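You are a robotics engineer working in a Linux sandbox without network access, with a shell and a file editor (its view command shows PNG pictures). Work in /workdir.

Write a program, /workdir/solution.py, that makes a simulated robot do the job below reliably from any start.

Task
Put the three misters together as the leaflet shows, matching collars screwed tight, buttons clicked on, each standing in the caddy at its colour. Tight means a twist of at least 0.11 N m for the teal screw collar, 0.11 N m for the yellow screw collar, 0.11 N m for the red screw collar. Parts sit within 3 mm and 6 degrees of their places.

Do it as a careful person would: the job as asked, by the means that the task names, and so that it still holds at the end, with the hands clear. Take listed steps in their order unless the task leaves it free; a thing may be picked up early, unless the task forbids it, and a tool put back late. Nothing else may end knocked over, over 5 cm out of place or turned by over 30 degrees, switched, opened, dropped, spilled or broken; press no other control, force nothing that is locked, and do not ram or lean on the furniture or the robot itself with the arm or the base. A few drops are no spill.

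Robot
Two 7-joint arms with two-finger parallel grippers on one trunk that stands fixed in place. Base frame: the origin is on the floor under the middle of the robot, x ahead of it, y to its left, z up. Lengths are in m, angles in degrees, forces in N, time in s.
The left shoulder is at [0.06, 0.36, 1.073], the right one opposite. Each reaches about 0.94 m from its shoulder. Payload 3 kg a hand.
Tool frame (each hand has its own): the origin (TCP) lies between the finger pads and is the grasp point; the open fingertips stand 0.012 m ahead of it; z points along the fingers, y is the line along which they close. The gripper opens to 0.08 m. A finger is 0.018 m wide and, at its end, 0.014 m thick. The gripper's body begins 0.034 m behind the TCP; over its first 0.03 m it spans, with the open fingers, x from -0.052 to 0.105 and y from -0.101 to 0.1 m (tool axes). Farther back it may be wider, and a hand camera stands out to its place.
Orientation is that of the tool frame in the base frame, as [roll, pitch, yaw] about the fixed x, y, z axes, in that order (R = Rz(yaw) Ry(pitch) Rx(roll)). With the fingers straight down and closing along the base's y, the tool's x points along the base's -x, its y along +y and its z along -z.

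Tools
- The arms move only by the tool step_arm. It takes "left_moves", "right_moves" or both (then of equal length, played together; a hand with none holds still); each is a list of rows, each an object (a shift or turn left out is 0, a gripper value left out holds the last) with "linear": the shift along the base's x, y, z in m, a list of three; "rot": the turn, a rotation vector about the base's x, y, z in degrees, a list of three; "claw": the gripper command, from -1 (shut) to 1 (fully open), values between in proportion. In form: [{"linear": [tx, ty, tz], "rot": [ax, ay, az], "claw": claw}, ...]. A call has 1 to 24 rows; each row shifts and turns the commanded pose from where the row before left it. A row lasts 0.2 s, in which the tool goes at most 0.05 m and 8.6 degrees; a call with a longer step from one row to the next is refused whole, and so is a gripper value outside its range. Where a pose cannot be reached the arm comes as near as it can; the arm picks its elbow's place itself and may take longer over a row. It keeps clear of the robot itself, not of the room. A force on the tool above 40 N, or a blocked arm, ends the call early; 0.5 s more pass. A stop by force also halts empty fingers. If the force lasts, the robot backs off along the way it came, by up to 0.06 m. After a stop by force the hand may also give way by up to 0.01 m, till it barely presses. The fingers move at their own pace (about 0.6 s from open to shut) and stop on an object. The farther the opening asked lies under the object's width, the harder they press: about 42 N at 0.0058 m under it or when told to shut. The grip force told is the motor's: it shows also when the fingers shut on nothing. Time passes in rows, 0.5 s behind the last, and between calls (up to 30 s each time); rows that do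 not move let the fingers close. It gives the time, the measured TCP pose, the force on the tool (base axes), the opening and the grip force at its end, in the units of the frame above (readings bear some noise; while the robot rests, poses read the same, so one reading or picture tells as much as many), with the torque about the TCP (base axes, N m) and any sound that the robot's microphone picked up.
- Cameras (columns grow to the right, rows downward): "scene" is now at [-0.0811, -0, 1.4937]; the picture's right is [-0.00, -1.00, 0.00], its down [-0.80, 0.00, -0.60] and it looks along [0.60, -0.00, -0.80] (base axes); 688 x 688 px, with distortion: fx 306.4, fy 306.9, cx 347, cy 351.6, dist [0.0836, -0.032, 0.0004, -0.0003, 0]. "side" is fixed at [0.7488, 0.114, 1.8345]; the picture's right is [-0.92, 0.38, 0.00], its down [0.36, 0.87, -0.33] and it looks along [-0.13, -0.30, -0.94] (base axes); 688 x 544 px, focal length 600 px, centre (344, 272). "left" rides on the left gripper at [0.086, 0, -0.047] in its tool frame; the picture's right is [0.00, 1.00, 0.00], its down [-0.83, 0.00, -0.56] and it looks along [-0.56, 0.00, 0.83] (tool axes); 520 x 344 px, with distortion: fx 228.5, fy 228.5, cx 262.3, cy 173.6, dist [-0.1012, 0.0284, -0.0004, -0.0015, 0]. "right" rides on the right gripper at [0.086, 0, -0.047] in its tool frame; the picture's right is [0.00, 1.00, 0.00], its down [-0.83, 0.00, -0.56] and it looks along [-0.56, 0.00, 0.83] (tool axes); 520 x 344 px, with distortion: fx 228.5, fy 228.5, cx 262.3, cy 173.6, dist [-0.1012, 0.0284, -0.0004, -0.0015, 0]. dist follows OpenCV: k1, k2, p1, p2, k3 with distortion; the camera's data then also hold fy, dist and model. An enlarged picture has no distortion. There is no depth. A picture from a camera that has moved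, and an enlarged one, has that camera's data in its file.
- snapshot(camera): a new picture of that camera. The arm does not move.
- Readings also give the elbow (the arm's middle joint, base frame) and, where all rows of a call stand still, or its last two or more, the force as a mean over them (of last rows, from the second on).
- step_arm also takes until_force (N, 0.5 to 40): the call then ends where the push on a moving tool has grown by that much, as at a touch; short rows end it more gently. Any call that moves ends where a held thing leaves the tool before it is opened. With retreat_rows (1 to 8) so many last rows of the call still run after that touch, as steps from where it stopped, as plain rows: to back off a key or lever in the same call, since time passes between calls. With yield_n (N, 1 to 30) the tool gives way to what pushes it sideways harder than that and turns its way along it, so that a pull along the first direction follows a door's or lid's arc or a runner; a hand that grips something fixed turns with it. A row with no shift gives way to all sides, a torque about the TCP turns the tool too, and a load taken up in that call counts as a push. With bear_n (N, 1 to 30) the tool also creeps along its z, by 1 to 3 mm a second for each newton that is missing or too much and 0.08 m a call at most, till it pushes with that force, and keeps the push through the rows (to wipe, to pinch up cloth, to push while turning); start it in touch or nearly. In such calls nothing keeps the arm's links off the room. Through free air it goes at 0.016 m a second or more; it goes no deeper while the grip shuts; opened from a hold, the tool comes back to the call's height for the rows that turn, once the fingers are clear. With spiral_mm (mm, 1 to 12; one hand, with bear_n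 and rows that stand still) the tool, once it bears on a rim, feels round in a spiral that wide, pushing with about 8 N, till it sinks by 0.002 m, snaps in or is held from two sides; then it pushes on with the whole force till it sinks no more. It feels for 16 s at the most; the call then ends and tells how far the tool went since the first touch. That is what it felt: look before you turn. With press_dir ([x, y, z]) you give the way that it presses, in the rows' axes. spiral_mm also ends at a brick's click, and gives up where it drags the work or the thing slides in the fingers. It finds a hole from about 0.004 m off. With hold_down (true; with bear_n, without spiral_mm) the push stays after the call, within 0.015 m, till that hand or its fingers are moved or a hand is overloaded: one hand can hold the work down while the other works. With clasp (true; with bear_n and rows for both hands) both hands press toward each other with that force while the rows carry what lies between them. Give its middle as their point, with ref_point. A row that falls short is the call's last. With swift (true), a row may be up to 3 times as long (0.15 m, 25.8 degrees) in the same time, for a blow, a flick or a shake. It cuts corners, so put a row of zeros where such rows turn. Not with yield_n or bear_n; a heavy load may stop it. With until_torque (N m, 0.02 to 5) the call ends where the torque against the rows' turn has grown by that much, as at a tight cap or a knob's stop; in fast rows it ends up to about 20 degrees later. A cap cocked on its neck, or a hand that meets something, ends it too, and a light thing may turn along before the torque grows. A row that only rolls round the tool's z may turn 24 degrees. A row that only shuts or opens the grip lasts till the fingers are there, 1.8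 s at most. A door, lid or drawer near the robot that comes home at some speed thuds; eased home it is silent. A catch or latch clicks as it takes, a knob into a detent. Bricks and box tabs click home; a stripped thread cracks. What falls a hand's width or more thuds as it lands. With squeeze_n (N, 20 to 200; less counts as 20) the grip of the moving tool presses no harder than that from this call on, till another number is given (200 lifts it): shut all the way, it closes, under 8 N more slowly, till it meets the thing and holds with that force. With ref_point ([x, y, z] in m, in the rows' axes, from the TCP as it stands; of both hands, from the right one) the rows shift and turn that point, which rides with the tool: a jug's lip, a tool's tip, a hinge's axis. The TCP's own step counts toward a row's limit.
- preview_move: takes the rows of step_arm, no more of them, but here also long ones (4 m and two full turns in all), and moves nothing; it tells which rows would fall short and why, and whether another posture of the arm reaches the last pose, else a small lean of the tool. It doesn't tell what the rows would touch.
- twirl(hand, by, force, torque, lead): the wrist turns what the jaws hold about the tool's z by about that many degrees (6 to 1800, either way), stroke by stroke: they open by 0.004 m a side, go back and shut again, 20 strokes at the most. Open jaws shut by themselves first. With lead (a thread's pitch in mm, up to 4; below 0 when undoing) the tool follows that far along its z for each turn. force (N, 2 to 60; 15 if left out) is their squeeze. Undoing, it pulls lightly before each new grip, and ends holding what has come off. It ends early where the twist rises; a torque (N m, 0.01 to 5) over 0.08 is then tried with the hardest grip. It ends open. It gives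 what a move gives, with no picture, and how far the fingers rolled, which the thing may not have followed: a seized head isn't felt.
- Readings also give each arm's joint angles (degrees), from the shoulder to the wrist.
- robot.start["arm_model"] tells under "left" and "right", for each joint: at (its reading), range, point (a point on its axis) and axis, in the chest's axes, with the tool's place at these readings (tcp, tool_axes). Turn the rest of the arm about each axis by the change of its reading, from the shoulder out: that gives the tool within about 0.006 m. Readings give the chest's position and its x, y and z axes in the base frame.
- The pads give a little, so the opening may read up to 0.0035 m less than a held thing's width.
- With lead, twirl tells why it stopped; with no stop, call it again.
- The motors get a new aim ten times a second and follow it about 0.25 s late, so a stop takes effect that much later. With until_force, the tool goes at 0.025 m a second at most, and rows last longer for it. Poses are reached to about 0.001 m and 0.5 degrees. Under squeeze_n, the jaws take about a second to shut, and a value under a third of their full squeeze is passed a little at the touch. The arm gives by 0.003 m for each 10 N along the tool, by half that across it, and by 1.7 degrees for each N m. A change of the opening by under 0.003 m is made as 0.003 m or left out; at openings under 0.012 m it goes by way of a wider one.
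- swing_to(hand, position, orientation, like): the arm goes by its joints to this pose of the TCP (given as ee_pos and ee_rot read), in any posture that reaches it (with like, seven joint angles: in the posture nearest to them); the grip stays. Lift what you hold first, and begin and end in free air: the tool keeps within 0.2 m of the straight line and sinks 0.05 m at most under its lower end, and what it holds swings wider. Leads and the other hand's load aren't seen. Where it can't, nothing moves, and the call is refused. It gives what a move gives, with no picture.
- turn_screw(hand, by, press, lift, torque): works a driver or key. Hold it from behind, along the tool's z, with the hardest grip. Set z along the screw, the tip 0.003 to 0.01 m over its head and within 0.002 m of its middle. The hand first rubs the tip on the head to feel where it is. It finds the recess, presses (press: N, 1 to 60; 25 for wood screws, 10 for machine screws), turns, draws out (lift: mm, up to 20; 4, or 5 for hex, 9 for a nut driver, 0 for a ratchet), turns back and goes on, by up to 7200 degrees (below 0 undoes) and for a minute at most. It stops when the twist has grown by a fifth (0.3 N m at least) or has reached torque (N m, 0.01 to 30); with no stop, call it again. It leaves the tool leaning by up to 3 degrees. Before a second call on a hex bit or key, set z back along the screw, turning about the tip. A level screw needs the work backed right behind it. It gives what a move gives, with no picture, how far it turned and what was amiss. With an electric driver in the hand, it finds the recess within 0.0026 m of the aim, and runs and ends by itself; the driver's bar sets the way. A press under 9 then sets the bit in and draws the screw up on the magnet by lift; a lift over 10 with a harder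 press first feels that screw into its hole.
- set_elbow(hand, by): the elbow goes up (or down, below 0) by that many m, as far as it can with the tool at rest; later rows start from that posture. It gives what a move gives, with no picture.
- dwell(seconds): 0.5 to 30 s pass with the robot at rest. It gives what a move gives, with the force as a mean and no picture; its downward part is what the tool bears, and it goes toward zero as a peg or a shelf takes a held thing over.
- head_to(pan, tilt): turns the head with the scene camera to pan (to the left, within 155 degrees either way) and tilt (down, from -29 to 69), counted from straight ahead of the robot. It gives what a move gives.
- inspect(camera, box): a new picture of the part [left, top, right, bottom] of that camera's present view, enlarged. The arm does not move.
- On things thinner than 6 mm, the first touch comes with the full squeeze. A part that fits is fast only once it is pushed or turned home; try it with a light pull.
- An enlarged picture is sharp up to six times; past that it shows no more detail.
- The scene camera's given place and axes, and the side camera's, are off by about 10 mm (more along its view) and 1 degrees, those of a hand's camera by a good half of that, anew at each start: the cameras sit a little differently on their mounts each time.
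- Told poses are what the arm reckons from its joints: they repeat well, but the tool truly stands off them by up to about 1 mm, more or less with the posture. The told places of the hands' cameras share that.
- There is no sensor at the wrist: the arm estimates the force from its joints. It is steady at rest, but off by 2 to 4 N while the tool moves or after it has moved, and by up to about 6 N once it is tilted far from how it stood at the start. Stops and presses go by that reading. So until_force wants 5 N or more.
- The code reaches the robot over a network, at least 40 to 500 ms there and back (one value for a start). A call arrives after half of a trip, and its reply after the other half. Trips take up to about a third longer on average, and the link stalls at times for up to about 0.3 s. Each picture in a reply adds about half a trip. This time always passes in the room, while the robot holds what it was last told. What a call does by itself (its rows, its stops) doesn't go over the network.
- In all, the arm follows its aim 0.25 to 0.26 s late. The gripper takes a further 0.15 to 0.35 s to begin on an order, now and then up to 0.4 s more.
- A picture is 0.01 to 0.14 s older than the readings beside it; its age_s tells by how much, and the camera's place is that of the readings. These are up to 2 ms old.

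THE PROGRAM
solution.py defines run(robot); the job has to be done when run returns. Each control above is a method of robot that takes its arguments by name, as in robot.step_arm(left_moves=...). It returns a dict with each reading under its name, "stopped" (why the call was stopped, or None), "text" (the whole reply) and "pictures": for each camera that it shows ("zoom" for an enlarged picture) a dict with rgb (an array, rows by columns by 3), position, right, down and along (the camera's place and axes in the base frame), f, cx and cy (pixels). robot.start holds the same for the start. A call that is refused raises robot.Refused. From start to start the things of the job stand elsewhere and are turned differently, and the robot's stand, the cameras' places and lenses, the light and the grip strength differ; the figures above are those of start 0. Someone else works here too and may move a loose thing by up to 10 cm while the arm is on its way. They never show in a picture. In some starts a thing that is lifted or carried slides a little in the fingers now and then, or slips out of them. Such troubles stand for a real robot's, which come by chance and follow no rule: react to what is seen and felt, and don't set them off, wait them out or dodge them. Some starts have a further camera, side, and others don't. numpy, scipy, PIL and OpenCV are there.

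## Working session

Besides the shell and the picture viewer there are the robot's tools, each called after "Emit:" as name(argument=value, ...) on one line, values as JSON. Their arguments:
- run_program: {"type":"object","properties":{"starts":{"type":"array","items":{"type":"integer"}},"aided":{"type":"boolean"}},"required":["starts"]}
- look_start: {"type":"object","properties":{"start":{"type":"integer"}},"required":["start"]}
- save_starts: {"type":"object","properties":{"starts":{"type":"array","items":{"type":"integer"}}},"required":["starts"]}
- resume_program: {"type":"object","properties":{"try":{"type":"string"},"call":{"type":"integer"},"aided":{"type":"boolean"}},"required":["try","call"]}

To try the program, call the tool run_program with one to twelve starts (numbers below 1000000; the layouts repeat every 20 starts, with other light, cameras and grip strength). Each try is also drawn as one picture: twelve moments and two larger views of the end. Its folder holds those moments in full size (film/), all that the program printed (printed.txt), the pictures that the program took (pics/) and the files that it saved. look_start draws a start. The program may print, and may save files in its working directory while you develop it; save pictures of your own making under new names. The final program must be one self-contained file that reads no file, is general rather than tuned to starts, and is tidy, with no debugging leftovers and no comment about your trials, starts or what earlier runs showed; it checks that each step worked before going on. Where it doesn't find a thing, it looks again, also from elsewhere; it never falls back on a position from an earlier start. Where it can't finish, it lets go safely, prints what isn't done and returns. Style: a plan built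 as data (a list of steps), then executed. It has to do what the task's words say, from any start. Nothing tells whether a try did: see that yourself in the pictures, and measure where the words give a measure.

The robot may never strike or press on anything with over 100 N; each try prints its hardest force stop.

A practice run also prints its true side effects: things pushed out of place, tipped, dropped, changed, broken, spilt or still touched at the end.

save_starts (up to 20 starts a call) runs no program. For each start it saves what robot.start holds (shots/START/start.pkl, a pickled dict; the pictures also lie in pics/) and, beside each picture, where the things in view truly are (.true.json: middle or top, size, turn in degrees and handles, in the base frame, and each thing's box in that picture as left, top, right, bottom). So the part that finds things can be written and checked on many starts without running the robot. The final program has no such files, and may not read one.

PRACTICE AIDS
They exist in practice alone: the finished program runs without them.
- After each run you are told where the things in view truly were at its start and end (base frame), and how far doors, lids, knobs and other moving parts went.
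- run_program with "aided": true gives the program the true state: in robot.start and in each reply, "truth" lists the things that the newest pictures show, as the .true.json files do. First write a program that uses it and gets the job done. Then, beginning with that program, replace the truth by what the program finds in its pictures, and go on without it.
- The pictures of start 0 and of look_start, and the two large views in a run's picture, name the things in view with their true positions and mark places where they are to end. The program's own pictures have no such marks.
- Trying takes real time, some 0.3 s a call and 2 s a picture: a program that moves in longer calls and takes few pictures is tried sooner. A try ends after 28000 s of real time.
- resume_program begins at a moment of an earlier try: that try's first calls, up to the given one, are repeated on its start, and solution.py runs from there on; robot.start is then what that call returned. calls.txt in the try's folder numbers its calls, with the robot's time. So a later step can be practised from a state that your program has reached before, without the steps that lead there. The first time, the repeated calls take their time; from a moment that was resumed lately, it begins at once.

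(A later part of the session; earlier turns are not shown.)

```bash
cd /workdir && cat src/h_job.py
```

```text
# ---------------------------------------------------------------------------- moving about

class Hands:
    """Both arms at the bench: choosing grips, finding ways, looking, picking up and putting down."""

    def __init__(self, robot):
        self.link, self.bench = Link(robot), Bench()
        self.arms = [Arm(self.link, "right"), Arm(self.link, "left")]
        self.chance, self.variety = np.random.default_rng(0), 0.0

    def other(self, arm):
        return self.arms[arm is self.arms[0]]

    def room(self, arm, tcps, axes, opening, skip):
        """The least room round the hand and the wrist in each of these poses."""
        own, slack = hand_points(opening)
        points = np.concatenate([tcps[:, None] + own @ axes.transpose(0, 2, 1), arm.wrists(tcps, axes)[:, None]], 1)
        return least_gap(points, np.r_[slack, 0.07], self.bench.blocks(skip))

    def costs(self, arm, kind, foot, rise, tilts, skip):
        """How awkward each grip of a part at foot is, by tilt and heading; inf where it cannot be."""
        headings = arm.headings(foot)
        tcps, axes = stacked([kind.grip(foot, heading, tilt) for tilt in tilts for heading in headings])
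        low, looking, high = (self.room(arm, tcps + z * UP, axes, kind.opening, skip) for z in (0, LOOK_RISE, 0.11))
        room = np.minimum(low, looking)
        stretch = np.maximum(arm.stretch(tcps, axes), arm.stretch(tcps + rise * UP, axes))
        middle = foot + max(kind.shape.height - 0.03, 0.004) * UP
        eyes = tcps + LOOK_RISE * UP + axes @ arm.camera.mount()[0]
        sight = middle + np.linspace(0.12, 1, 12)[:, None] * (eyes - middle)[:, None]
        hidden = ramp(least_gap(sight, 0.0, self.bench.blocks(skip)), 0.016, 0.0)
        cost = (10 * ramp(room, 8 * MM, 0.0) + 1.5 * ramp(np.minimum(looking, high), 0.03, 0.0)
                + 5 * ramp(stretch, 0.675, FULL_STRETCH) ** 2 + 3 * hidden)
        cost = np.where((room > 1.5 * MM) & (stretch < FULL_STRETCH), cost, np.inf).reshape(len(tilts), -1)
        return (cost + np.abs(np.linspace(-0.5, 0.5, len(headings))) + np.abs(tilts)[:, None] / 20
                + self.variety * self.chance.random(cost.shape))

    def seat_costs(self, arm, kind, colour, tilts):
        """The costs of putting a part into its mister. A collar also wants room to turn."""
        foot = at_height(self.bench.axis(colour), COLLAR_HOME if kind is COLLARS else kind.seat)
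        skip = self.bench.mister(colour) + [self.bench.part(k, colour) for k in (BOTTLES, kind) if k is not MISTERS]
        cost = self.costs(arm, kind, foot, kind.over - foot[2], tilts, skip)
        return cost + 4 * (1 - free_turn(cost) / 300) if kind is COLLARS else cost

    def choose(self, part, tilts, onward):
        """The best arm and grip for a part, given the costs onward(arm) of putting it down."""
        best = (np.inf, None, None)
        for arm in self.arms:
            rise = max(LOOK_RISE, self.clear_height(part) - part.foot[2])
            cost = self.costs(arm, part.kind, part.foot, rise, tilts, [part, *self.around(part)])
            cost = cost + onward(arm).min(1, keepdims=True) + 0.5 * (apart(arm.tcp, arm.rest.tcp) < 0.02)
            i, j = np.unravel_index(cost.argmin(), cost.shape)
            if cost[i, j] < best[0]:
                best = (cost[i, j], arm, part.kind.grip(part.foot, arm.headings(part.foot)[j], tilts[i]))
        return best

    def around(self, part):
        """The mister in which this part sits, if it does."""
        return [p for colour in COLOURS for p in self.bench.mister(colour) if apart(p.foot, part.foot) < 0.012]

    @staticmethod
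    def clear_height(part):
        """The height of the foot at which a part is out of the place where it waits."""
        return part.foot[2] + (0.105 if part.kind is PUMPS else 0.03)

    def travel(self, arm, goal):
        """Go to goal: up, across at the lowest height that clears everything, and down."""
        start = arm.pose
        if apart(start.tcp, goal.tcp) < 0.01 and np.linalg.norm(turn_between(start.axes, goal.axes)) < 5:
            return arm.move(goal)
        ends = [self.way_out(arm, end) for end in (start, goal)]
        vias = [[]]
        for middle in np.outer((0.5, 0.4), at_height(start.tcp + goal.tcp, 0.0)):
            limits = np.sort(arm.headings(middle))[[0, -1]]
            vias.append([Pose(middle, np.clip(end.heading, *limits), end.tilt) for end in ends])
        most, best = 0.008, None
        for z, via in itertools.product(np.arange(min(start.tcp[2], goal.tcp[2]), 1.24, 0.015), vias):
            corners = [start, ends[0], *(pose.above(z) for pose in (ends[0], *via, ends[1])), ends[1], goal]
            room = self.room_along(arm, corners)
            if room > most + 1 * MM:
                most, best = room, corners
            if room > 0.018:
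                break
        if best is None:
            raise Trouble(f"the {arm.side} arm has no clear way to {np.round(goal.tcp, 3)}")
        for pose in best[1:]:
            arm.move(pose)

    def way_out(self, arm, end):
        """This pose, or one beside it, from which the hand is free to rise."""
        most, best = -np.inf, end
        for size, way in [(0, 0), *itertools.product((0.03, 0.06, 0.09), range(0, 360, 45))]:
            pose = end.shifted(size * level(way))
            room = self.room_along(arm, [end, pose, pose.above(TABLE + 0.22)])
            if room > most + 2 * MM:
                most, best = room, pose
            if room > 0.018:
                break
        return best

    def room_along(self, arm, corners):
        """The least room for hand and load on this way. Near its ends less is asked for."""
        tcps, axes = stacked([pose for a, b in itertools.pairwise(corners) for pose in a.towards(b, 0.015, 8)])
        to_end = np.minimum(*(np.linalg.norm(tcps - end.tcp, axis=1) for end in (corners[0], corners[-1])))
        if arm.stretch(tcps, axes)[to_end > 1 * MM].max(initial=0) > FULL_STRETCH + 3 * MM:
            return -np.inf
        skip = arm.hold.parts if arm.hold else []
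        room = self.room(arm, tcps, axes, arm.opening, skip)
        if arm.hold:
            load = tcps[:, None] + arm.hold.points[::4] @ axes.transpose(0, 2, 1)
            room = np.minimum(room, least_gap(load, 6 * MM, self.bench.blocks(skip)))
        return (room + 0.016 * ramp(to_end, 0.06, 0.0)).min()

    def park(self, arm):
        self.travel(arm, arm.rest)

    # ---- looking

    def sweep(self, arm):
        """Pictures from all round the work area, shifted a little from one time to the next."""
        self.park(self.other(arm))
        arm.open(0.08)
        views = []
        for *tcp, heading, tilt in SURVEY[arm.side]:
            heading += 8 * self.variety * self.chance.uniform(-1, 1)
            self.travel(arm, Pose(np.array(tcp), heading, tilt))
            views.append(arm.look())
        return views

    def calibrate(self, arm, views):
        """Correct this arm's camera on the caddy, first from afar and then from near."""
        bench = self.bench
        arm.camera.white = measure_white(views)
        if bench.caddy is None:
            bench.find_caddy(views)
        calibrate(views, bench.caddy, 0.018)
        first = not self.other(arm).camera
        if first:
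            bench.find_tall_things(views)
        span = at_height(bench.caddy.middle - arm.shoulder, 0.0)
        tcp = at_height(arm.shoulder + unit(span) * min(np.linalg.norm(span), 0.74), TABLE + 0.165)
        near = []
        for roll in (60, -40, -140):
            pose = Pose(tcp, bearing(span) + arm.sign * roll)
            if self.room(arm, *stacked([pose]), arm.opening, ())[0] > 0.01:
                self.travel(arm, pose)
                near.append(arm.look(bench.caddy.points))
        if calibrate(views + near, bench.caddy, 0.003) < GOOD_FIT:
            raise Trouble(f"the {arm.side} camera's pictures do not agree on the caddy")
        arm.camera.calibrated = True
        if first:
            bench.find_tall_things(views)

    def survey(self):
        views = []
        for arm in self.arms:
            own = self.sweep(arm)
            if not arm.camera.calibrated:
                self.calibrate(arm, own)
            views += own
        self.bench.read(views)

    def view_of(self, arm, points, skip, margin=0.01):
        view = arm.look(points, margin)
        self.bench.hide_in_front(view, points.reshape(-1, 3).mean(0), skip)
        if arm.hold:
            view.cover(arm.tcp + arm.hold.points @ arm.axes.T)
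        return view

    def sight(self, arm, part):
        """Measure where a part is, from near."""
        shape = part.kind.shape
        view = self.view_of(arm, part.foot + shape.rings(), [part, *self.around(part)])
        foot, share = fit_upright(view, shape, part.foot, 0.009)
        if share < GOOD_FIT or part.surface and paint_share(view, shape, foot, part.surface) < 0.3:
            self.bench.doubted.append((part.kind.name, part.foot))
            raise Trouble(f"{part} is not where it was seen")
        part.foot = at_height(foot, part.foot[2])

    # ---- picking up and putting down

    def pick(self, arm, part, grip):
        self.park(self.other(arm))
        kind = part.kind
        arm.open(kind.opening)
        self.travel(arm, grip.shifted(LOOK_RISE * UP))
        self.sight(arm, part)
        self.close_on(arm, kind, [part], kind.grip(part.foot, grip.heading, grip.tilt))
        self.lift(arm, self.clear_height(part))

    def close_on(self, arm, kind, parts, grip):
        """Sink from above onto parts, of which the first is the lowest, and grip them."""
        if self.room(arm, *stacked([grip]), kind.opening, parts + self.around(parts[0]))[0] < 1 * MM:
            raise Trouble(f"there is no room to grip {parts[0]}")
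        arm.settle(grip.above(arm.tcp[2]))
        if arm.touch(grip.tcp[2]) and arm.tcp[2] > grip.tcp[2] + 2.5 * MM:
            raise Trouble(f"the hand met something over {parts[0]}")
        arm.settle(Pose(at_height(grip.tcp, arm.tcp[2]), grip.heading, grip.tilt))
        arm.shut(kind.width)
        pose = arm.pose
        offset = (parts[0].foot - pose.tcp) @ turn([0, 0, pose.heading]) * (1, 0, 1)
        arm.hold = Hold(kind, parts, offset, pose.tilt)

    @staticmethod
    def foot_in(arm):
        return arm.tcp + arm.axes @ arm.hold.point

    def lift(self, arm, height):
        """Raise what is held till its foot is at this height."""
        arm.move(arm.pose.shifted((height - self.foot_in(arm)[2]) * UP), 0.015)

    def inspect_hold(self, arm):
        hold = arm.hold
        if not arm.grips(hold.kind.width):
            raise Trouble(f"{hold.parts[0]} has left the hand")
        if hold.refit(arm.look(arm.tcp + hold.points @ arm.axes.T)) < GOOD_FIT:
            raise Trouble(f"{hold.parts[0]} does not sit in the fingers as it should")

    def lower(self, arm, heading, stops):
        """Lower what is held, with its foot through these places. True if it rests at the last."""
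        hold = arm.hold
        for foot in stops:
            last = foot is stops[-1]
            goal = hold.pose(foot, heading)
            arm.settle(Pose(at_height(goal.tcp, arm.tcp[2]), heading, hold.tilt), hold.point)
            if arm.touch(goal.tcp[2] - 5 * MM * last):
                break
        return abs(self.foot_in(arm)[2] - stops[-1][2]) < 3.5 * MM

    def release(self, arm, foot):
        """Let go of what is held, whose foot now rests at this place, and rise."""
        hold, arm.hold = arm.hold, None
        shift = foot - hold.parts[0].foot
        for part in hold.parts:
            part.foot = part.foot + shift
        arm.open(hold.kind.opening)
        arm.move(arm.pose.shifted(LOOK_RISE * UP), 0.015)

    def best_heading(self, arm, foot, costs):
        headings = arm.headings(foot)
        cost = costs[0] + np.abs(headings - arm.pose.heading) / 500
        if not np.isfinite(cost.min()):
            raise Trouble(f"the {arm.side} hand has no room at {np.round(foot, 3)}")
        return headings[cost.argmin()]

    def put_down(self, arm, foot):
        """Stand what is held on a free place."""
        hold = arm.hold
        heading = self.best_heading(arm, foot, self.costs(arm, hold.kind, foot, 0.03, [hold.tilt], hold.parts))
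        self.travel(arm, hold.pose(foot + 0.03 * UP, heading))
        self.inspect_hold(arm)
        if not self.lower(arm, heading, [foot + 0.01 * UP, foot]):
            raise Trouble(f"{hold.parts[0]} met something on the way down")
        self.release(arm, foot)


def stacked(poses):
    """The places and the axes of these poses as two arrays."""
    angles = [(-pose.tilt, pose.heading) for pose in poses]
    axes = Rotation.from_euler("yz", angles, degrees=True).as_matrix() * (-1, 1, -1)
    return np.array([pose.tcp for pose in poses]), axes


def free_turn(costs):
    """For each grip, the degrees that the hand can turn clockwise from it."""
    free = np.zeros(costs.shape)
    for j in range(costs.shape[1] - 2, -1, -1):
        free[:, j] = np.where(costs[:, j + 1] < AWKWARD, free[:, j + 1] + 10, 0)
    return free
```

```bash
cd /workdir && cat src/i_job.py src/j_plan.py tmp/dbg.py tmp/build.sh tmp/mock.py tmp/sl.py tmp/ed.py
```

```text
# ---------------------------------------------------------------------------- the job

class Job(Hands):
    """The steps of the leaflet."""

    def __init__(self, robot):
        super().__init__(robot)
        self.turned = dict.fromkeys(COLOURS, 0.0)

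    def fetch(self, kind, colour):
        """Pick a part up so that it can go into its mister, by way of a free place if need be."""
        part = self.bench.part(kind, colour)
        if part.foot is None:
            raise Trouble(f"{part} is not to be seen")

        def straight():
            return self.choose(part, TILTS, lambda arm: self.seat_costs(arm, kind, colour, TILTS))

        cost, arm, grip = straight()
        if cost > 2 * AWKWARD and kind is not PUMPS:
            other_cost, *way = self.choose(part, STEEP_TILTS, lambda arm: self.costs(
                arm, kind, self.bench.free_spot(arm, part), 0.03, STEEP_TILTS, [part]))
            if other_cost + AWKWARD < cost:
                self.pick(way[0], part, way[1])
                self.put_down(way[0], self.bench.free_spot(way[0], part))
                cost, arm, grip = straight()
        if arm is None:
            raise Trouble(f"no hand can take {part} to its place")
        self.pick(arm, part, grip)
        return arm

    def sight_hole(self, arm, colour):
        caddy = self.bench.caddy
        view = self.view_of(arm, caddy.points, arm.hold.parts)
        self.bench.hide(view, [part for c in COLOURS if c != colour for part in self.bench.mister(c)])
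        numbers, share = align([view], Caddy.outline, Caddy.pose, caddy.numbers, (0.004, 0.004, 2), 0.005)
        if share < GOOD_FIT:
            raise Trouble("the caddy is not where it was seen")
        self.bench.move_caddy(numbers)
        return caddy.hole(colour)

    def sight_mister(self, arm, colour, shapes, rise=0.1 * MM):
        """Measure the places of these shapes, each given with its height, on a mister's axis."""
        feet = [at_height(self.bench.axis(colour), z) for _, z in shapes]
        points = np.vstack([foot + shape.rings() for (shape, _), foot in zip(shapes, feet)])
        view = self.view_of(arm, points, self.bench.mister(colour) + (arm.hold.parts if arm.hold else []), 0.006)
        fits = [fit_upright(view, shape, foot, 0.004, rise) for (shape, _), foot in zip(shapes, feet)]
        if min(share for _, share in fits) < GOOD_FIT:
            raise Trouble(f"the {colour} mister does not look as it should")
        return [foot for foot, _ in fits]

    def aim(self, arm, colour):
        """Where the held part's axis has to be when it is near its seat, and when it is on it."""
        kind = arm.hold.kind
        if kind in (BOTTLES, MISTERS):
            return [self.sight_hole(arm, colour)] * 2
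        if kind is PUMPS:
            return self.sight_mister(arm, colour, [(NECK, CADDY_FLOOR)]) * 2
        if kind is COLLARS:
            neck, pump = self.sight_mister(arm, colour, [(NECK, CADDY_FLOOR), (PUMP, PUMPS.seat)])
            return [(neck + pump) / 2] * 2
        return self.sight_mister(arm, colour, [(CAPPED, COLLAR_HOME)]) * 2

    def insert(self, arm, colour):
        """Lower what is held onto its seat in the mister. Returns the place of its foot."""
        hold, kind = arm.hold, arm.hold.kind
        for attempt in range(3):
            axis = self.bench.axis(colour)
            costs = self.seat_costs(arm, kind, colour, [hold.tilt])
            if attempt:
                costs = costs + 2.0 * (np.abs(arm.headings(axis) - arm.pose.heading) < 50)
            heading = self.best_heading(arm, axis, costs)
            self.travel(arm, hold.pose(at_height(axis, kind.over), heading))
            self.inspect_hold(arm)
            near, seat = self.aim(arm, colour)
            if self.lower(arm, heading, [at_height(near, kind.near), at_height(seat, kind.seat)]):
                return at_height(seat, kind.seat)
            self.lift(arm, kind.over)
        raise Trouble(f"{hold.parts[0]} does not go home")

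    def stand_bottle(self, colour):
        bottle = self.bench.part(BOTTLES, colour)
        arm = self.fetch(BOTTLES, colour)
        self.release(arm, self.insert(arm, colour))
        bottle.foot = at_height(self.sight_mister(arm, colour, [(NECK, CADDY_FLOOR)])[0], CADDY_FLOOR)
        bottle.fitted = True

    def drop_in_pump(self, colour):
        pump = self.bench.part(PUMPS, colour)
        for _ in range(3):
            arm = self.fetch(PUMPS, colour)
            self.release(arm, self.insert(arm, colour))
            neck, foot = self.sight_mister(arm, colour, [(NECK, CADDY_FLOOR), (PUMP, PUMPS.seat)])
            pump.foot = at_height(foot, PUMPS.seat)
            if apart(neck, foot) < 1.3 * MM:
                break
        pump.fitted = True

    def stroke(self, arm, colour):
        """Press on the held collar and turn it clockwise as far as the hand can go."""
        axis, pose = self.foot_in(arm), arm.pose
        headings = arm.headings(axis)
        index = np.abs(headings - pose.heading).argmin()
        angle = free_turn(self.seat_costs(arm, COLLARS, colour, [pose.tilt]) - 4)[0, index]
        angle = min(angle, max(THREAD_TURN - self.turned[colour], 30))
        arm.bear(SCREW_PRESS, [{}] * 4)
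        if angle:
            arm.bear(SCREW_PRESS, arm.roll(-angle, axis))
        self.turned[colour] += pose.heading - arm.pose.heading
        arm.bear(1, [{}] * 3)

    def start_collar(self, colour):
        collar = self.bench.part(COLLARS, colour)
        arm = self.fetch(COLLARS, colour)
        foot = self.insert(arm, colour)
        collar.fitted = True
        self.stroke(arm, colour)
        self.release(arm, at_height(foot, self.foot_in(arm)[2]))

    def take_collar(self, colour):
        """Grip a collar on its mister, at the start of the longest turn that a hand can make."""
        collar = self.bench.part(COLLARS, colour)
        choices = []
        for arm in self.arms:
            cost = self.seat_costs(arm, COLLARS, colour, TILTS) + 0.5 * (apart(arm.tcp, arm.rest.tcp) < 0.02)
            i, j = np.unravel_index(cost.argmin(), cost.shape)
            choices.append((cost[i, j], arm, arm.headings(collar.foot)[j], TILTS[i]))
        cost, arm, heading, tilt = min(choices, key=lambda choice: choice[0])
        if not np.isfinite(cost):
            raise Trouble(f"no hand has room at {collar}")
        self.park(self.other(arm))
        arm.open(COLLARS.opening)
        self.travel(arm, COLLARS.grip(collar.foot, heading, tilt).shifted(LOOK_RISE * UP))
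        foot, = self.sight_mister(arm, colour, [(COLLAR, collar.foot[2])], 0.5 * MM)
        collar.foot = foot
        self.close_on(arm, COLLARS, [collar], COLLARS.grip(foot, heading, tilt))
        return arm

    def screw_down(self, colour):
        for _ in range(16):
            if self.turned[colour] > THREAD_TURN - 20:
                break
            arm = self.take_collar(colour)
            self.stroke(arm, colour)
            self.release(arm, at_height(self.bench.part(COLLARS, colour).foot, self.foot_in(arm)[2]))

    def twist_reading(self, arm, angle):
        """Turn the hand that has the collar; the twist between the two hands as they then tell it."""
        helper = self.other(arm)
        rows = {f"{arm.side}_moves": [{"rot": [0, 0, angle / 2 - 0.3]}, {"rot": [0, 0, angle / 2 + 0.3]}],
                f"{helper.side}_moves": [{"linear": [0, 0, 0.3 * MM]}, {"linear": [0, 0, -0.3 * MM]}]}
        stopped = self.link.call("step_arm", **rows).get("stopped")
        if stopped:
            raise Trouble(f"the twist was stopped: {stopped}")
        return (arm.reading("ft_torque")[2] - helper.reading("ft_torque")[2]) / 2

    def twist(self, arm):
        """With the bottle in the other hand, turn the collar till it is tight."""
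        start = arm.pose
        for _ in range(8):
            slack = np.mean([self.twist_reading(arm, 0.0) for _ in range(8)])
            twists = []
            while start.heading - arm.pose.heading < 80:
                twists.append(self.twist_reading(arm, -2.0) - slack)
                if len(twists) >= 5 and np.mean(twists[-5:]) > TIGHT:
                    return
            arm.open(COLLARS.opening)
            arm.settle(Pose(arm.tcp, start.heading, start.tilt))
            arm.shut(COLLARS.width)
        raise Trouble("the collar turns without getting tight")

    def tighten(self, colour):
        """Lift the mister by its collar, twist it tight in both hands and stand it back."""
        arm = self.take_collar(colour)
        helper, hold = self.other(arm), arm.hold
        bottle = self.bench.part(BOTTLES, colour)
        drop = hold.parts[0].foot[2] - bottle.foot[2]
        hold = arm.hold = Hold(MISTERS, self.bench.mister(colour), hold.offset - drop * UP, hold.tilt)
        self.lift(arm, MISTERS.over)
        meeting = hold.pose(np.array([0.55, 0.05 * arm.sign, TABLE + 0.245]), -30 * arm.sign)
        self.travel(arm, meeting)
        self.inspect_hold(arm)
        arm.settle(hold.pose(self.foot_in(arm), meeting.heading))
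        heading = 70 * arm.sign
        body = Pose(self.foot_in(arm) + 0.028 * UP - 0.003 * level(heading), heading, 90.0)
        way = [Pose(np.array([0.55, 0.35 * helper.sign, 1.15]), heading, 30.0),
               body.shifted(-0.15 * level(heading)), body.shifted(-0.04 * level(heading))]
        helper.open(0.08)
        for pose in way:
            helper.move(pose)
        try:
            helper.settle(body)
            helper.shut(2 * BOTTLE.radius)
            self.twist(arm)
        finally:
            helper.open(0.08)
            for pose in (*way[::-1], helper.rest):
                helper.move(pose)
        self.release(arm, self.insert(arm, colour))
        self.sight_mister(arm, colour, [(CAPPED, COLLAR_HOME)])

    def click_button(self, colour):
        button = self.bench.part(BUTTONS, colour)
        arm = self.fetch(BUTTONS, colour)
        self.link.heard = ""
        foot = self.insert(arm, colour)
        for force in (16, 26):
            if "snap" not in self.link.heard:
                arm.bear(force, [{}] * 6)
        arm.bear(1, [{}] * 3)
        self.release(arm, foot)
        if "snap" not in self.link.heard:
            raise Trouble(f"{button} did not click")
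        button.fitted = True
        self.sight_mister(arm, colour, [(BUTTON, BUTTONS.seat - MM)])

    def let_go(self):
        """Put away what the hands hold and raise them."""
        for arm in self.arms:
            if arm.hold and not arm.grips(arm.hold.kind.width):
                for part in arm.hold.parts:
                    part.foot, part.fitted = None, False
                arm.hold = None
            if arm.hold:
                self.put_down(arm, self.bench.free_spot(arm, arm.hold.parts[0]))
            if arm.tcp[2] < TABLE + 0.16:
                arm.move(arm.pose.above(TABLE + 0.16), 0.02)


# ---------------------------------------------------------------------------- the plan

@dataclass(frozen=True)
class Step:
    text: str
    action: object
    colour: str = None


def for_each(*steps):
    return [Step(text.format(colour), action, colour) for colour in COLOURS for text, action in steps]


PLAN = [
    Step("find the caddy and the parts", Job.survey),
    *for_each(("stand the {} bottle in the caddy", Job.stand_bottle)),
    *for_each(("put a pump into the {} bottle", Job.drop_in_pump)),
    Step("look for the collars and buttons again", Job.survey),
    *for_each(("start the {} collar on its thread", Job.start_collar),
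              ("screw the {} collar down", Job.screw_down),
              ("twist the {} collar tight", Job.tighten)),
    *for_each(("click a button onto the {} mister", Job.click_button)),
]


def attempt(job, step):
    """Do a step, looking round afresh after each failure. True if it worked."""
    for tried in range(ATTEMPTS):
        job.variety = 0.7 * tried
        try:
            if tried and step.colour:
                job.survey()
            step.action(job, *[step.colour] * bool(step.colour))
            return True
        except Trouble as trouble:
            print(f"{step.text}: {trouble}")
            job.let_go()
    return False


def run(robot):
    job, undone = Job(robot), []
    for step in PLAN:
        if any(earlier.colour in (step.colour, None) for earlier in undone) or not attempt(job, step):
            undone.append(step)
    for arm in job.arms:
        job.park(arm)
    for step in undone:
        print(f"Not done: {step.text}")
    if not undone:
        print("All three misters are put together and stand in the caddy.")


# DEV HOOKS
import pickle as _pk, sys as _sys, traceback as _tb
np.set_printoptions(precision=1,suppress=True,linewidth=200)
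LOG=[]; _J={}; _T={}
def _say(*a): print('%7.1f'%_J['job'].link.state['time_s'],*a,flush=True)
def _caller():
    f=_sys._getframe(2); n=[]
    while f and len(n)<6:
        if not f.f_code.co_name.startswith(('_','<')): n.append(f.f_code.co_name)
        f=f.f_back
    return n
_call=Link.call
def _c(self,control,**k):
    r=_call(self,control,**k)
    if r.get('stopped') and 'until_force' not in k: _say('STOP',control,r['stopped'])
    if r.get('heard'): _say('HEARD',r['heard'])
    return r
Link.call=_c
_look=Arm.look
def _l(self,points=None,margin=.008):
    v=_look(self,points,margin); st=self.link.state
    P=dict(jpg=cv2.imencode('.jpg',v.rgb,[cv2.IMWRITE_JPEG_QUALITY,98,cv2.IMWRITE_JPEG_SAMPLING_FACTOR,cv2.IMWRITE_JPEG_SAMPLING_FACTOR_444])[1],f=v.focal[0],fy=v.focal[1],cx=v.centre[0]+.5,cy=v.centre[1]+.5,dist=v.dist)
    P.update(cam=self.side,tag=[n for n in _caller() if n!='view_of'][0],tcp=v.tcp,axes=v.axes,open=v.opening,truth=st.get('truth'),t=st['time_s'],corr=self.camera.correction.copy(),white=self.camera.white,mount=(self.camera.place,self.camera.axes),fits=[],hold=self.hold and (self.hold.kind.name,self.hold.offset.copy(),self.hold.tilt))
    v.log=P; v.index=len(LOG); LOG.append(P); return v
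Arm.look=_l
def _near(view,p,word=None):
    T=[t for t in view.log['truth'] or [] if 'foot_top_z' in t and (word is None or word in t['name'])]
    if not T: return ''
    t=min(T,key=lambda t:apart(t['centre'],p)); return 'true %s d %s z %s tilt %s'%(t['name'],(np.array(t['centre'][:2])-p[:2])*1e3,t['foot_top_z'],t.get('tilt'))
_NAMES={id(v):k for k,v in list(globals().items()) if isinstance(v,Shape)}
_WORD={'NECK':'bottle','BOTTLE':'bottle','PUMP':'pump','COLLAR':'collar','BUTTON':'button','CAPPED':'pump','MISTER':'bottle','WHOLE_PUMP':'pump'}
_align=align
def align(views,outline,pose,start,spread,reach,correction=lambda x:None):
    x,share=_align(views,outline,pose,start,spread,reach,correction)
    if len(views)==1:
        v=views[0]; o,R=pose(x); px=v.project(o+outline(v,x)[0]@R.T); v.log['fits'].append(dict(start=np.array(start),x=x,share=share,px=px[sample(v.open,px)>.99])); v.log['mask']=cv2.imencode('.png',(v.open*255).astype(np.uint8))[1]
        if outline is Caddy.outline: _say('  #%d caddy %.2f shift'%(v.index,share),(x-start)*[1e3,1e3,1])
    else: _say('  calib %.2f'%share,x*[1e3,1e3,1,1e3,1e3,1e3,10,10,10])
    return x,share
_fu=fit_upright
def fit_upright(view,shape,foot,reach,rise=.1*MM):
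    x,share=_fu(view,shape,foot,reach,rise); n=_NAMES.get(id(shape),'?'); view.log['fits'][-1]['shape']=n
    _say('  #%d %s %.2f'%(view.index,n,share),x*1e3,'shift',(x-foot)*1e3,_near(view,x,_WORD.get(n))); return x,share
_ps=paint_share
def paint_share(view,shape,foot,surface):
    p=_ps(view,shape,foot,surface); _say('     paint %.2f'%p); return p
_refit=Hold.refit
def _r(self,view):
    o,t=self.offset.copy(),self.tilt; s=_refit(self,view); foot=view.tcp+view.axes@self.point
    _say('  #%d hold %s %.2f'%(view.index,self.kind.name,s),o*1e3,'d',(self.offset-o)*1e3,'dtilt %.1f'%(self.tilt-t),'z %.1f'%(foot[2]*1e3),_near(view,foot,_WORD[_NAMES[id(self.kind.whole)]])); return s
Hold.refit=_r
def _wrap(cls,name,after):
    f=getattr(cls,name)
    def _g(self,*a,**k):
        r=f(self,*a,**k); after(self,r,*a); return r
    setattr(cls,name,_g)
_wrap(Hands,'choose',lambda s,r,part,*a:_say('choose',part,'%.1f'%r[0],r[1] and (r[1].side,int(r[2].heading),r[2].tilt)))
_wrap(Hands,'lower',lambda s,r,arm,h,stops:_say('  lower',r,'h %d'%h,(s.foot_in(arm)-stops[-1])*1e3,arm.reading('wrist_force')))
_wrap(Hands,'close_on',lambda s,r,arm,*a:_say('  grip',arm.side,'%.1f'%(arm.opening*1e3),arm.hold.offset*1e3,'F %.0f'%arm.reading('grip_force')))
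_wrap(Job,'stroke',lambda s,r,arm,c:_say('  stroke',int(s.turned[c]),'z %.1f'%(s.foot_in(arm)[2]*1e3),arm.reading('joint angles')[6]))
_TW=[]
_wrap(Job,'twist_reading',lambda s,r,arm,a:_TW.append(r))
def _tw(s,r,arm): _say('  twist',np.round(np.array(_TW)*100).astype(int)); _TW.clear()
_wrap(Job,'twist',_tw)
def _rd(b,r,views):
    T={}
    for v in views:
        for t in v.log['truth'] or []: T[t['name'],tuple(np.round(t['centre'],2))]=t
    class _V: log=dict(truth=list(T.values()))
    _say('read caddy',b.caddy.numbers*[1e3,1e3,1],'stand',b.stand,'leaflet',b.leaflet and (b.leaflet[0]*1e3,b.leaflet[1]),'bare',len(b.bare))
    for p in b.parts.values():
        if not p.fitted:
            n='' if p.foot is None else _near(_V,p.foot,p.kind.name); print('        ',p,None if p.foot is None else p.foot*1e3,n.split(' z ')[0])
_wrap(Bench,'read',_rd)
_init=Job.__init__
def _i(self,robot): _init(self,robot); _J['job']=self
Job.__init__=_i
_attempt=attempt
def attempt(job,step):
    _say('==',step.text); r=_attempt(job,step); _pk.dump(LOG,open('log.pkl','wb')); return r
_run=run
def run(robot):
    try: _run(robot)
    except Exception: _tb.print_exc(file=_sys.stdout)
    finally: _pk.dump(LOG,open('log.pkl','wb')); _say('end')
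#!/bin/bash
cd /workdir; if [ "$1" = clean ]; then cat src/*.py > solution.py; else cat src/*.py tmp/dbg.py > solution.py; fi; python -c "import solution" && wc -l solution.py
import sys; sys.path.insert(0,'tmp')
from off2 import *
import warnings; warnings.simplefilter('ignore')
exec(source())
C=pickle.load(open('tmp/calib.pkl','rb'))
class Mock:
    class Refused(Exception): pass
    def __init__(s):
        s.p={'left':np.array([.514,.21,1.13]),'right':np.array([.478,-.267,1.08])}; s.R={h:attitude(0) for h in s.p}; s.o={h:.08 for h in s.p}; s.t=0; s.start=s.read()
    def read(s):
        d={'time_s':s.t,'heard':'snap'}
        for h in s.p: d.update({h+'_ee_pos':s.p[h].copy(),h+'_ee_rot':Rotation.from_matrix(s.R[h]).as_euler('xyz',degrees=True),h+'_opening':s.o[h]})
        return d
    def step_arm(s,left_moves=(),right_moves=(),**k):
        for h,rows in (('left',left_moves),('right',right_moves)):
            for r in rows:
                s.p[h]=s.p[h]+r.get('linear',0); s.R[h]=turn(r.get('rot',(0,0,0)))@s.R[h]; s.t+=.2
                if 'claw' in r: s.o[h]=(r['claw']+1)*.04; s.t+=1
        s.t+=.8
        return s.read()
def setup(s):
    f=f'tmp/bench{s}.pkl'
    if not os.path.exists(f):
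        cams,V,T=survey(s,globals())
        for h,cm in cams.items(): cm.correction,cm.white=C[s][0][h]
        b=Bench(); b.find_caddy(V); calibrate([v for v in V if v.hand=='right'],b.caddy,.004)
        for h,cm in cams.items(): cm.correction,cm.white=C[s][0][h]
        b.find_tall_things([v for v in V if v.hand=='right']); t=T.get('mister leaflet',[None])[0] or ({'centre':[1.086,-.385,0],'yaw':-46} if s==8 else {'centre':[.866,-.485,0],'yaw':-45} if s==12 else None)
        if t: b.leaflet=(at_height(t['centre'],TABLE)-.0985*level(t['yaw']+90),t['yaw'])
        b.read(V)
        for cm in cams.values(): cm.picture=None
        pickle.dump((b.caddy,b.stand,b.leaflet,{k:p.foot for k,p in b.parts.items()},b.bare,cams,T),open(f,'wb'))
    return pickle.load(open(f,'rb'))
def nop(*a,**k): pass
PLAN=[p for p in PLAN if p.colour]
Hands.survey=Hands.sight=Hands.inspect_hold=Job.twist=nop
Job.sight_hole=lambda s,arm,c:s.bench.caddy.hole(c)
Job.sight_mister=lambda s,arm,c,shapes,rise=0:[at_height(s.bench.axis(c),z) for _,z in shapes]
def _shut(s,w): s.link.robot.o[s.side]=w; s.link.state=s.link.robot.read()
Arm.shut=_shut
_lower=Hands.lower
def lower(s,arm,h,stops): _lower(s,arm,h,stops); arm.step([{'linear':[0,0,.005]}]); return True
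Hands.lower=lower
_ch=Hands.choose; OUT=[]
def choose(s,part,tilts,on):
    r=_ch(s,part,tilts,on); OUT.append('%s%s:%.1f%s'%(part.kind.name[:2],'!'*(len(tilts)>7),r[0],r[1] and r[1].side[0]+str(r[2].tilt))); return r
Hands.choose=choose
_st=Job.stroke
def stroke(s,arm,c): a=s.turned[c]; _st(s,arm,c); OUT.append('%d'%(s.turned[c]-a)+arm.side[0]+('%d'%round(arm.pose.tilt) if abs(arm.pose.tilt)>1 else ''))
Job.stroke=stroke
_init=Job.__init__
for s in [int(a) for a in sys.argv[1:]] or range(20):
    cad,st,lf,feet,bare,cams,T=setup(s); errs=[]
    for (k,c),f in feet.items():
        e=min(apart(t['centre'],f) for n,ts in T.items() if k in n and (k in('pump','button') or c in n) for t in ts) if f is not None else 9
        if e>.006: errs.append((k,c,round(e,3)))
    def init(j,robot):
        _init(j,robot); b=j.bench; b.caddy,b.stand,b.leaflet,b.bare=cad,st,lf,bare
        for k,f in feet.items(): b.parts[k].foot=f
        for a in j.arms: a.camera=cams[a.side]
    Job.__init__=init; OUT.clear(); t0=time.time(); m=Mock()
    print('==',s,errs,lf and (lf[0]+.0985*level(lf[1]+90),lf[1]),[(t['centre'],t['yaw']) for t in T.get('mister leaflet',[])[:1]],len(bare))
    run(m); print('  ',' '.join(OUT),'| %.0fs cpu, %.0fs robot'%(time.time()-t0,m.t),flush=True)
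import pickle,sys,cv2,numpy as np,glob
# usage: sl.py RUN_start idx,idx,... | tag  [cols] [scale]
L=pickle.load(open(glob.glob('/workdir/runs/'+sys.argv[1])[0]+'/log.pkl','rb')); sel=sys.argv[2].split(','); cols=int(sys.argv[3]) if len(sys.argv)>3 else 3
sc=float(sys.argv[4]) if len(sys.argv)>4 else 1
ims=[]
for i,P in enumerate(L):
    if str(i) in sel or P['tag'] in sel:
        im=cv2.imdecode(P['jpg'],1)[...,::-1].copy()
        if 'mask' in P: m=cv2.imdecode(P['mask'],0); im[(cv2.morphologyEx(m,cv2.MORPH_GRADIENT,np.ones((2,2)))>0)]=(255,128,0)
        im=cv2.resize(im,(int(520*sc),int(346*sc)),interpolation=cv2.INTER_AREA); k=np.array(im.shape[1::-1])/np.array(cv2.imdecode(P['jpg'],0).shape[::-1])
        for n,f in enumerate(P['fits']):
            for p in f['px']: cv2.circle(im,tuple(int(a) for a in (p+.5)*k),1 if sc>.8 else 0,[(255,0,255),(0,255,0)][n%2],-1)
        im=im[::-1,::-1].copy(); cv2.putText(im,'%d %s '%(i,P['tag'][:12])+' '.join('%.2f'%f['share'] for f in P['fits']),(4,14),0,.45,(0,0,255)); ims.append(im)
while len(ims)%cols: ims.append(ims[0]*0)
cv2.imwrite('/workdir/tmp/a.png',np.vstack([np.hstack(ims[i:i+cols]) for i in range(0,len(ims),cols)]))
def sub(f,a,b,n=1):
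    f='/workdir/'+f; s=open(f).read(); assert a in s,(f,a); open(f,'w').write(s.replace(a,b) if n==0 else s.replace(a,b,n))
def cut(f,a,b,new):
    f='/workdir/'+f; s=open(f).read(); i=s.index(a); j=s.index(b,i) if b else len(s); open(f,'w').write(s[:i]+new+s[j:])
```

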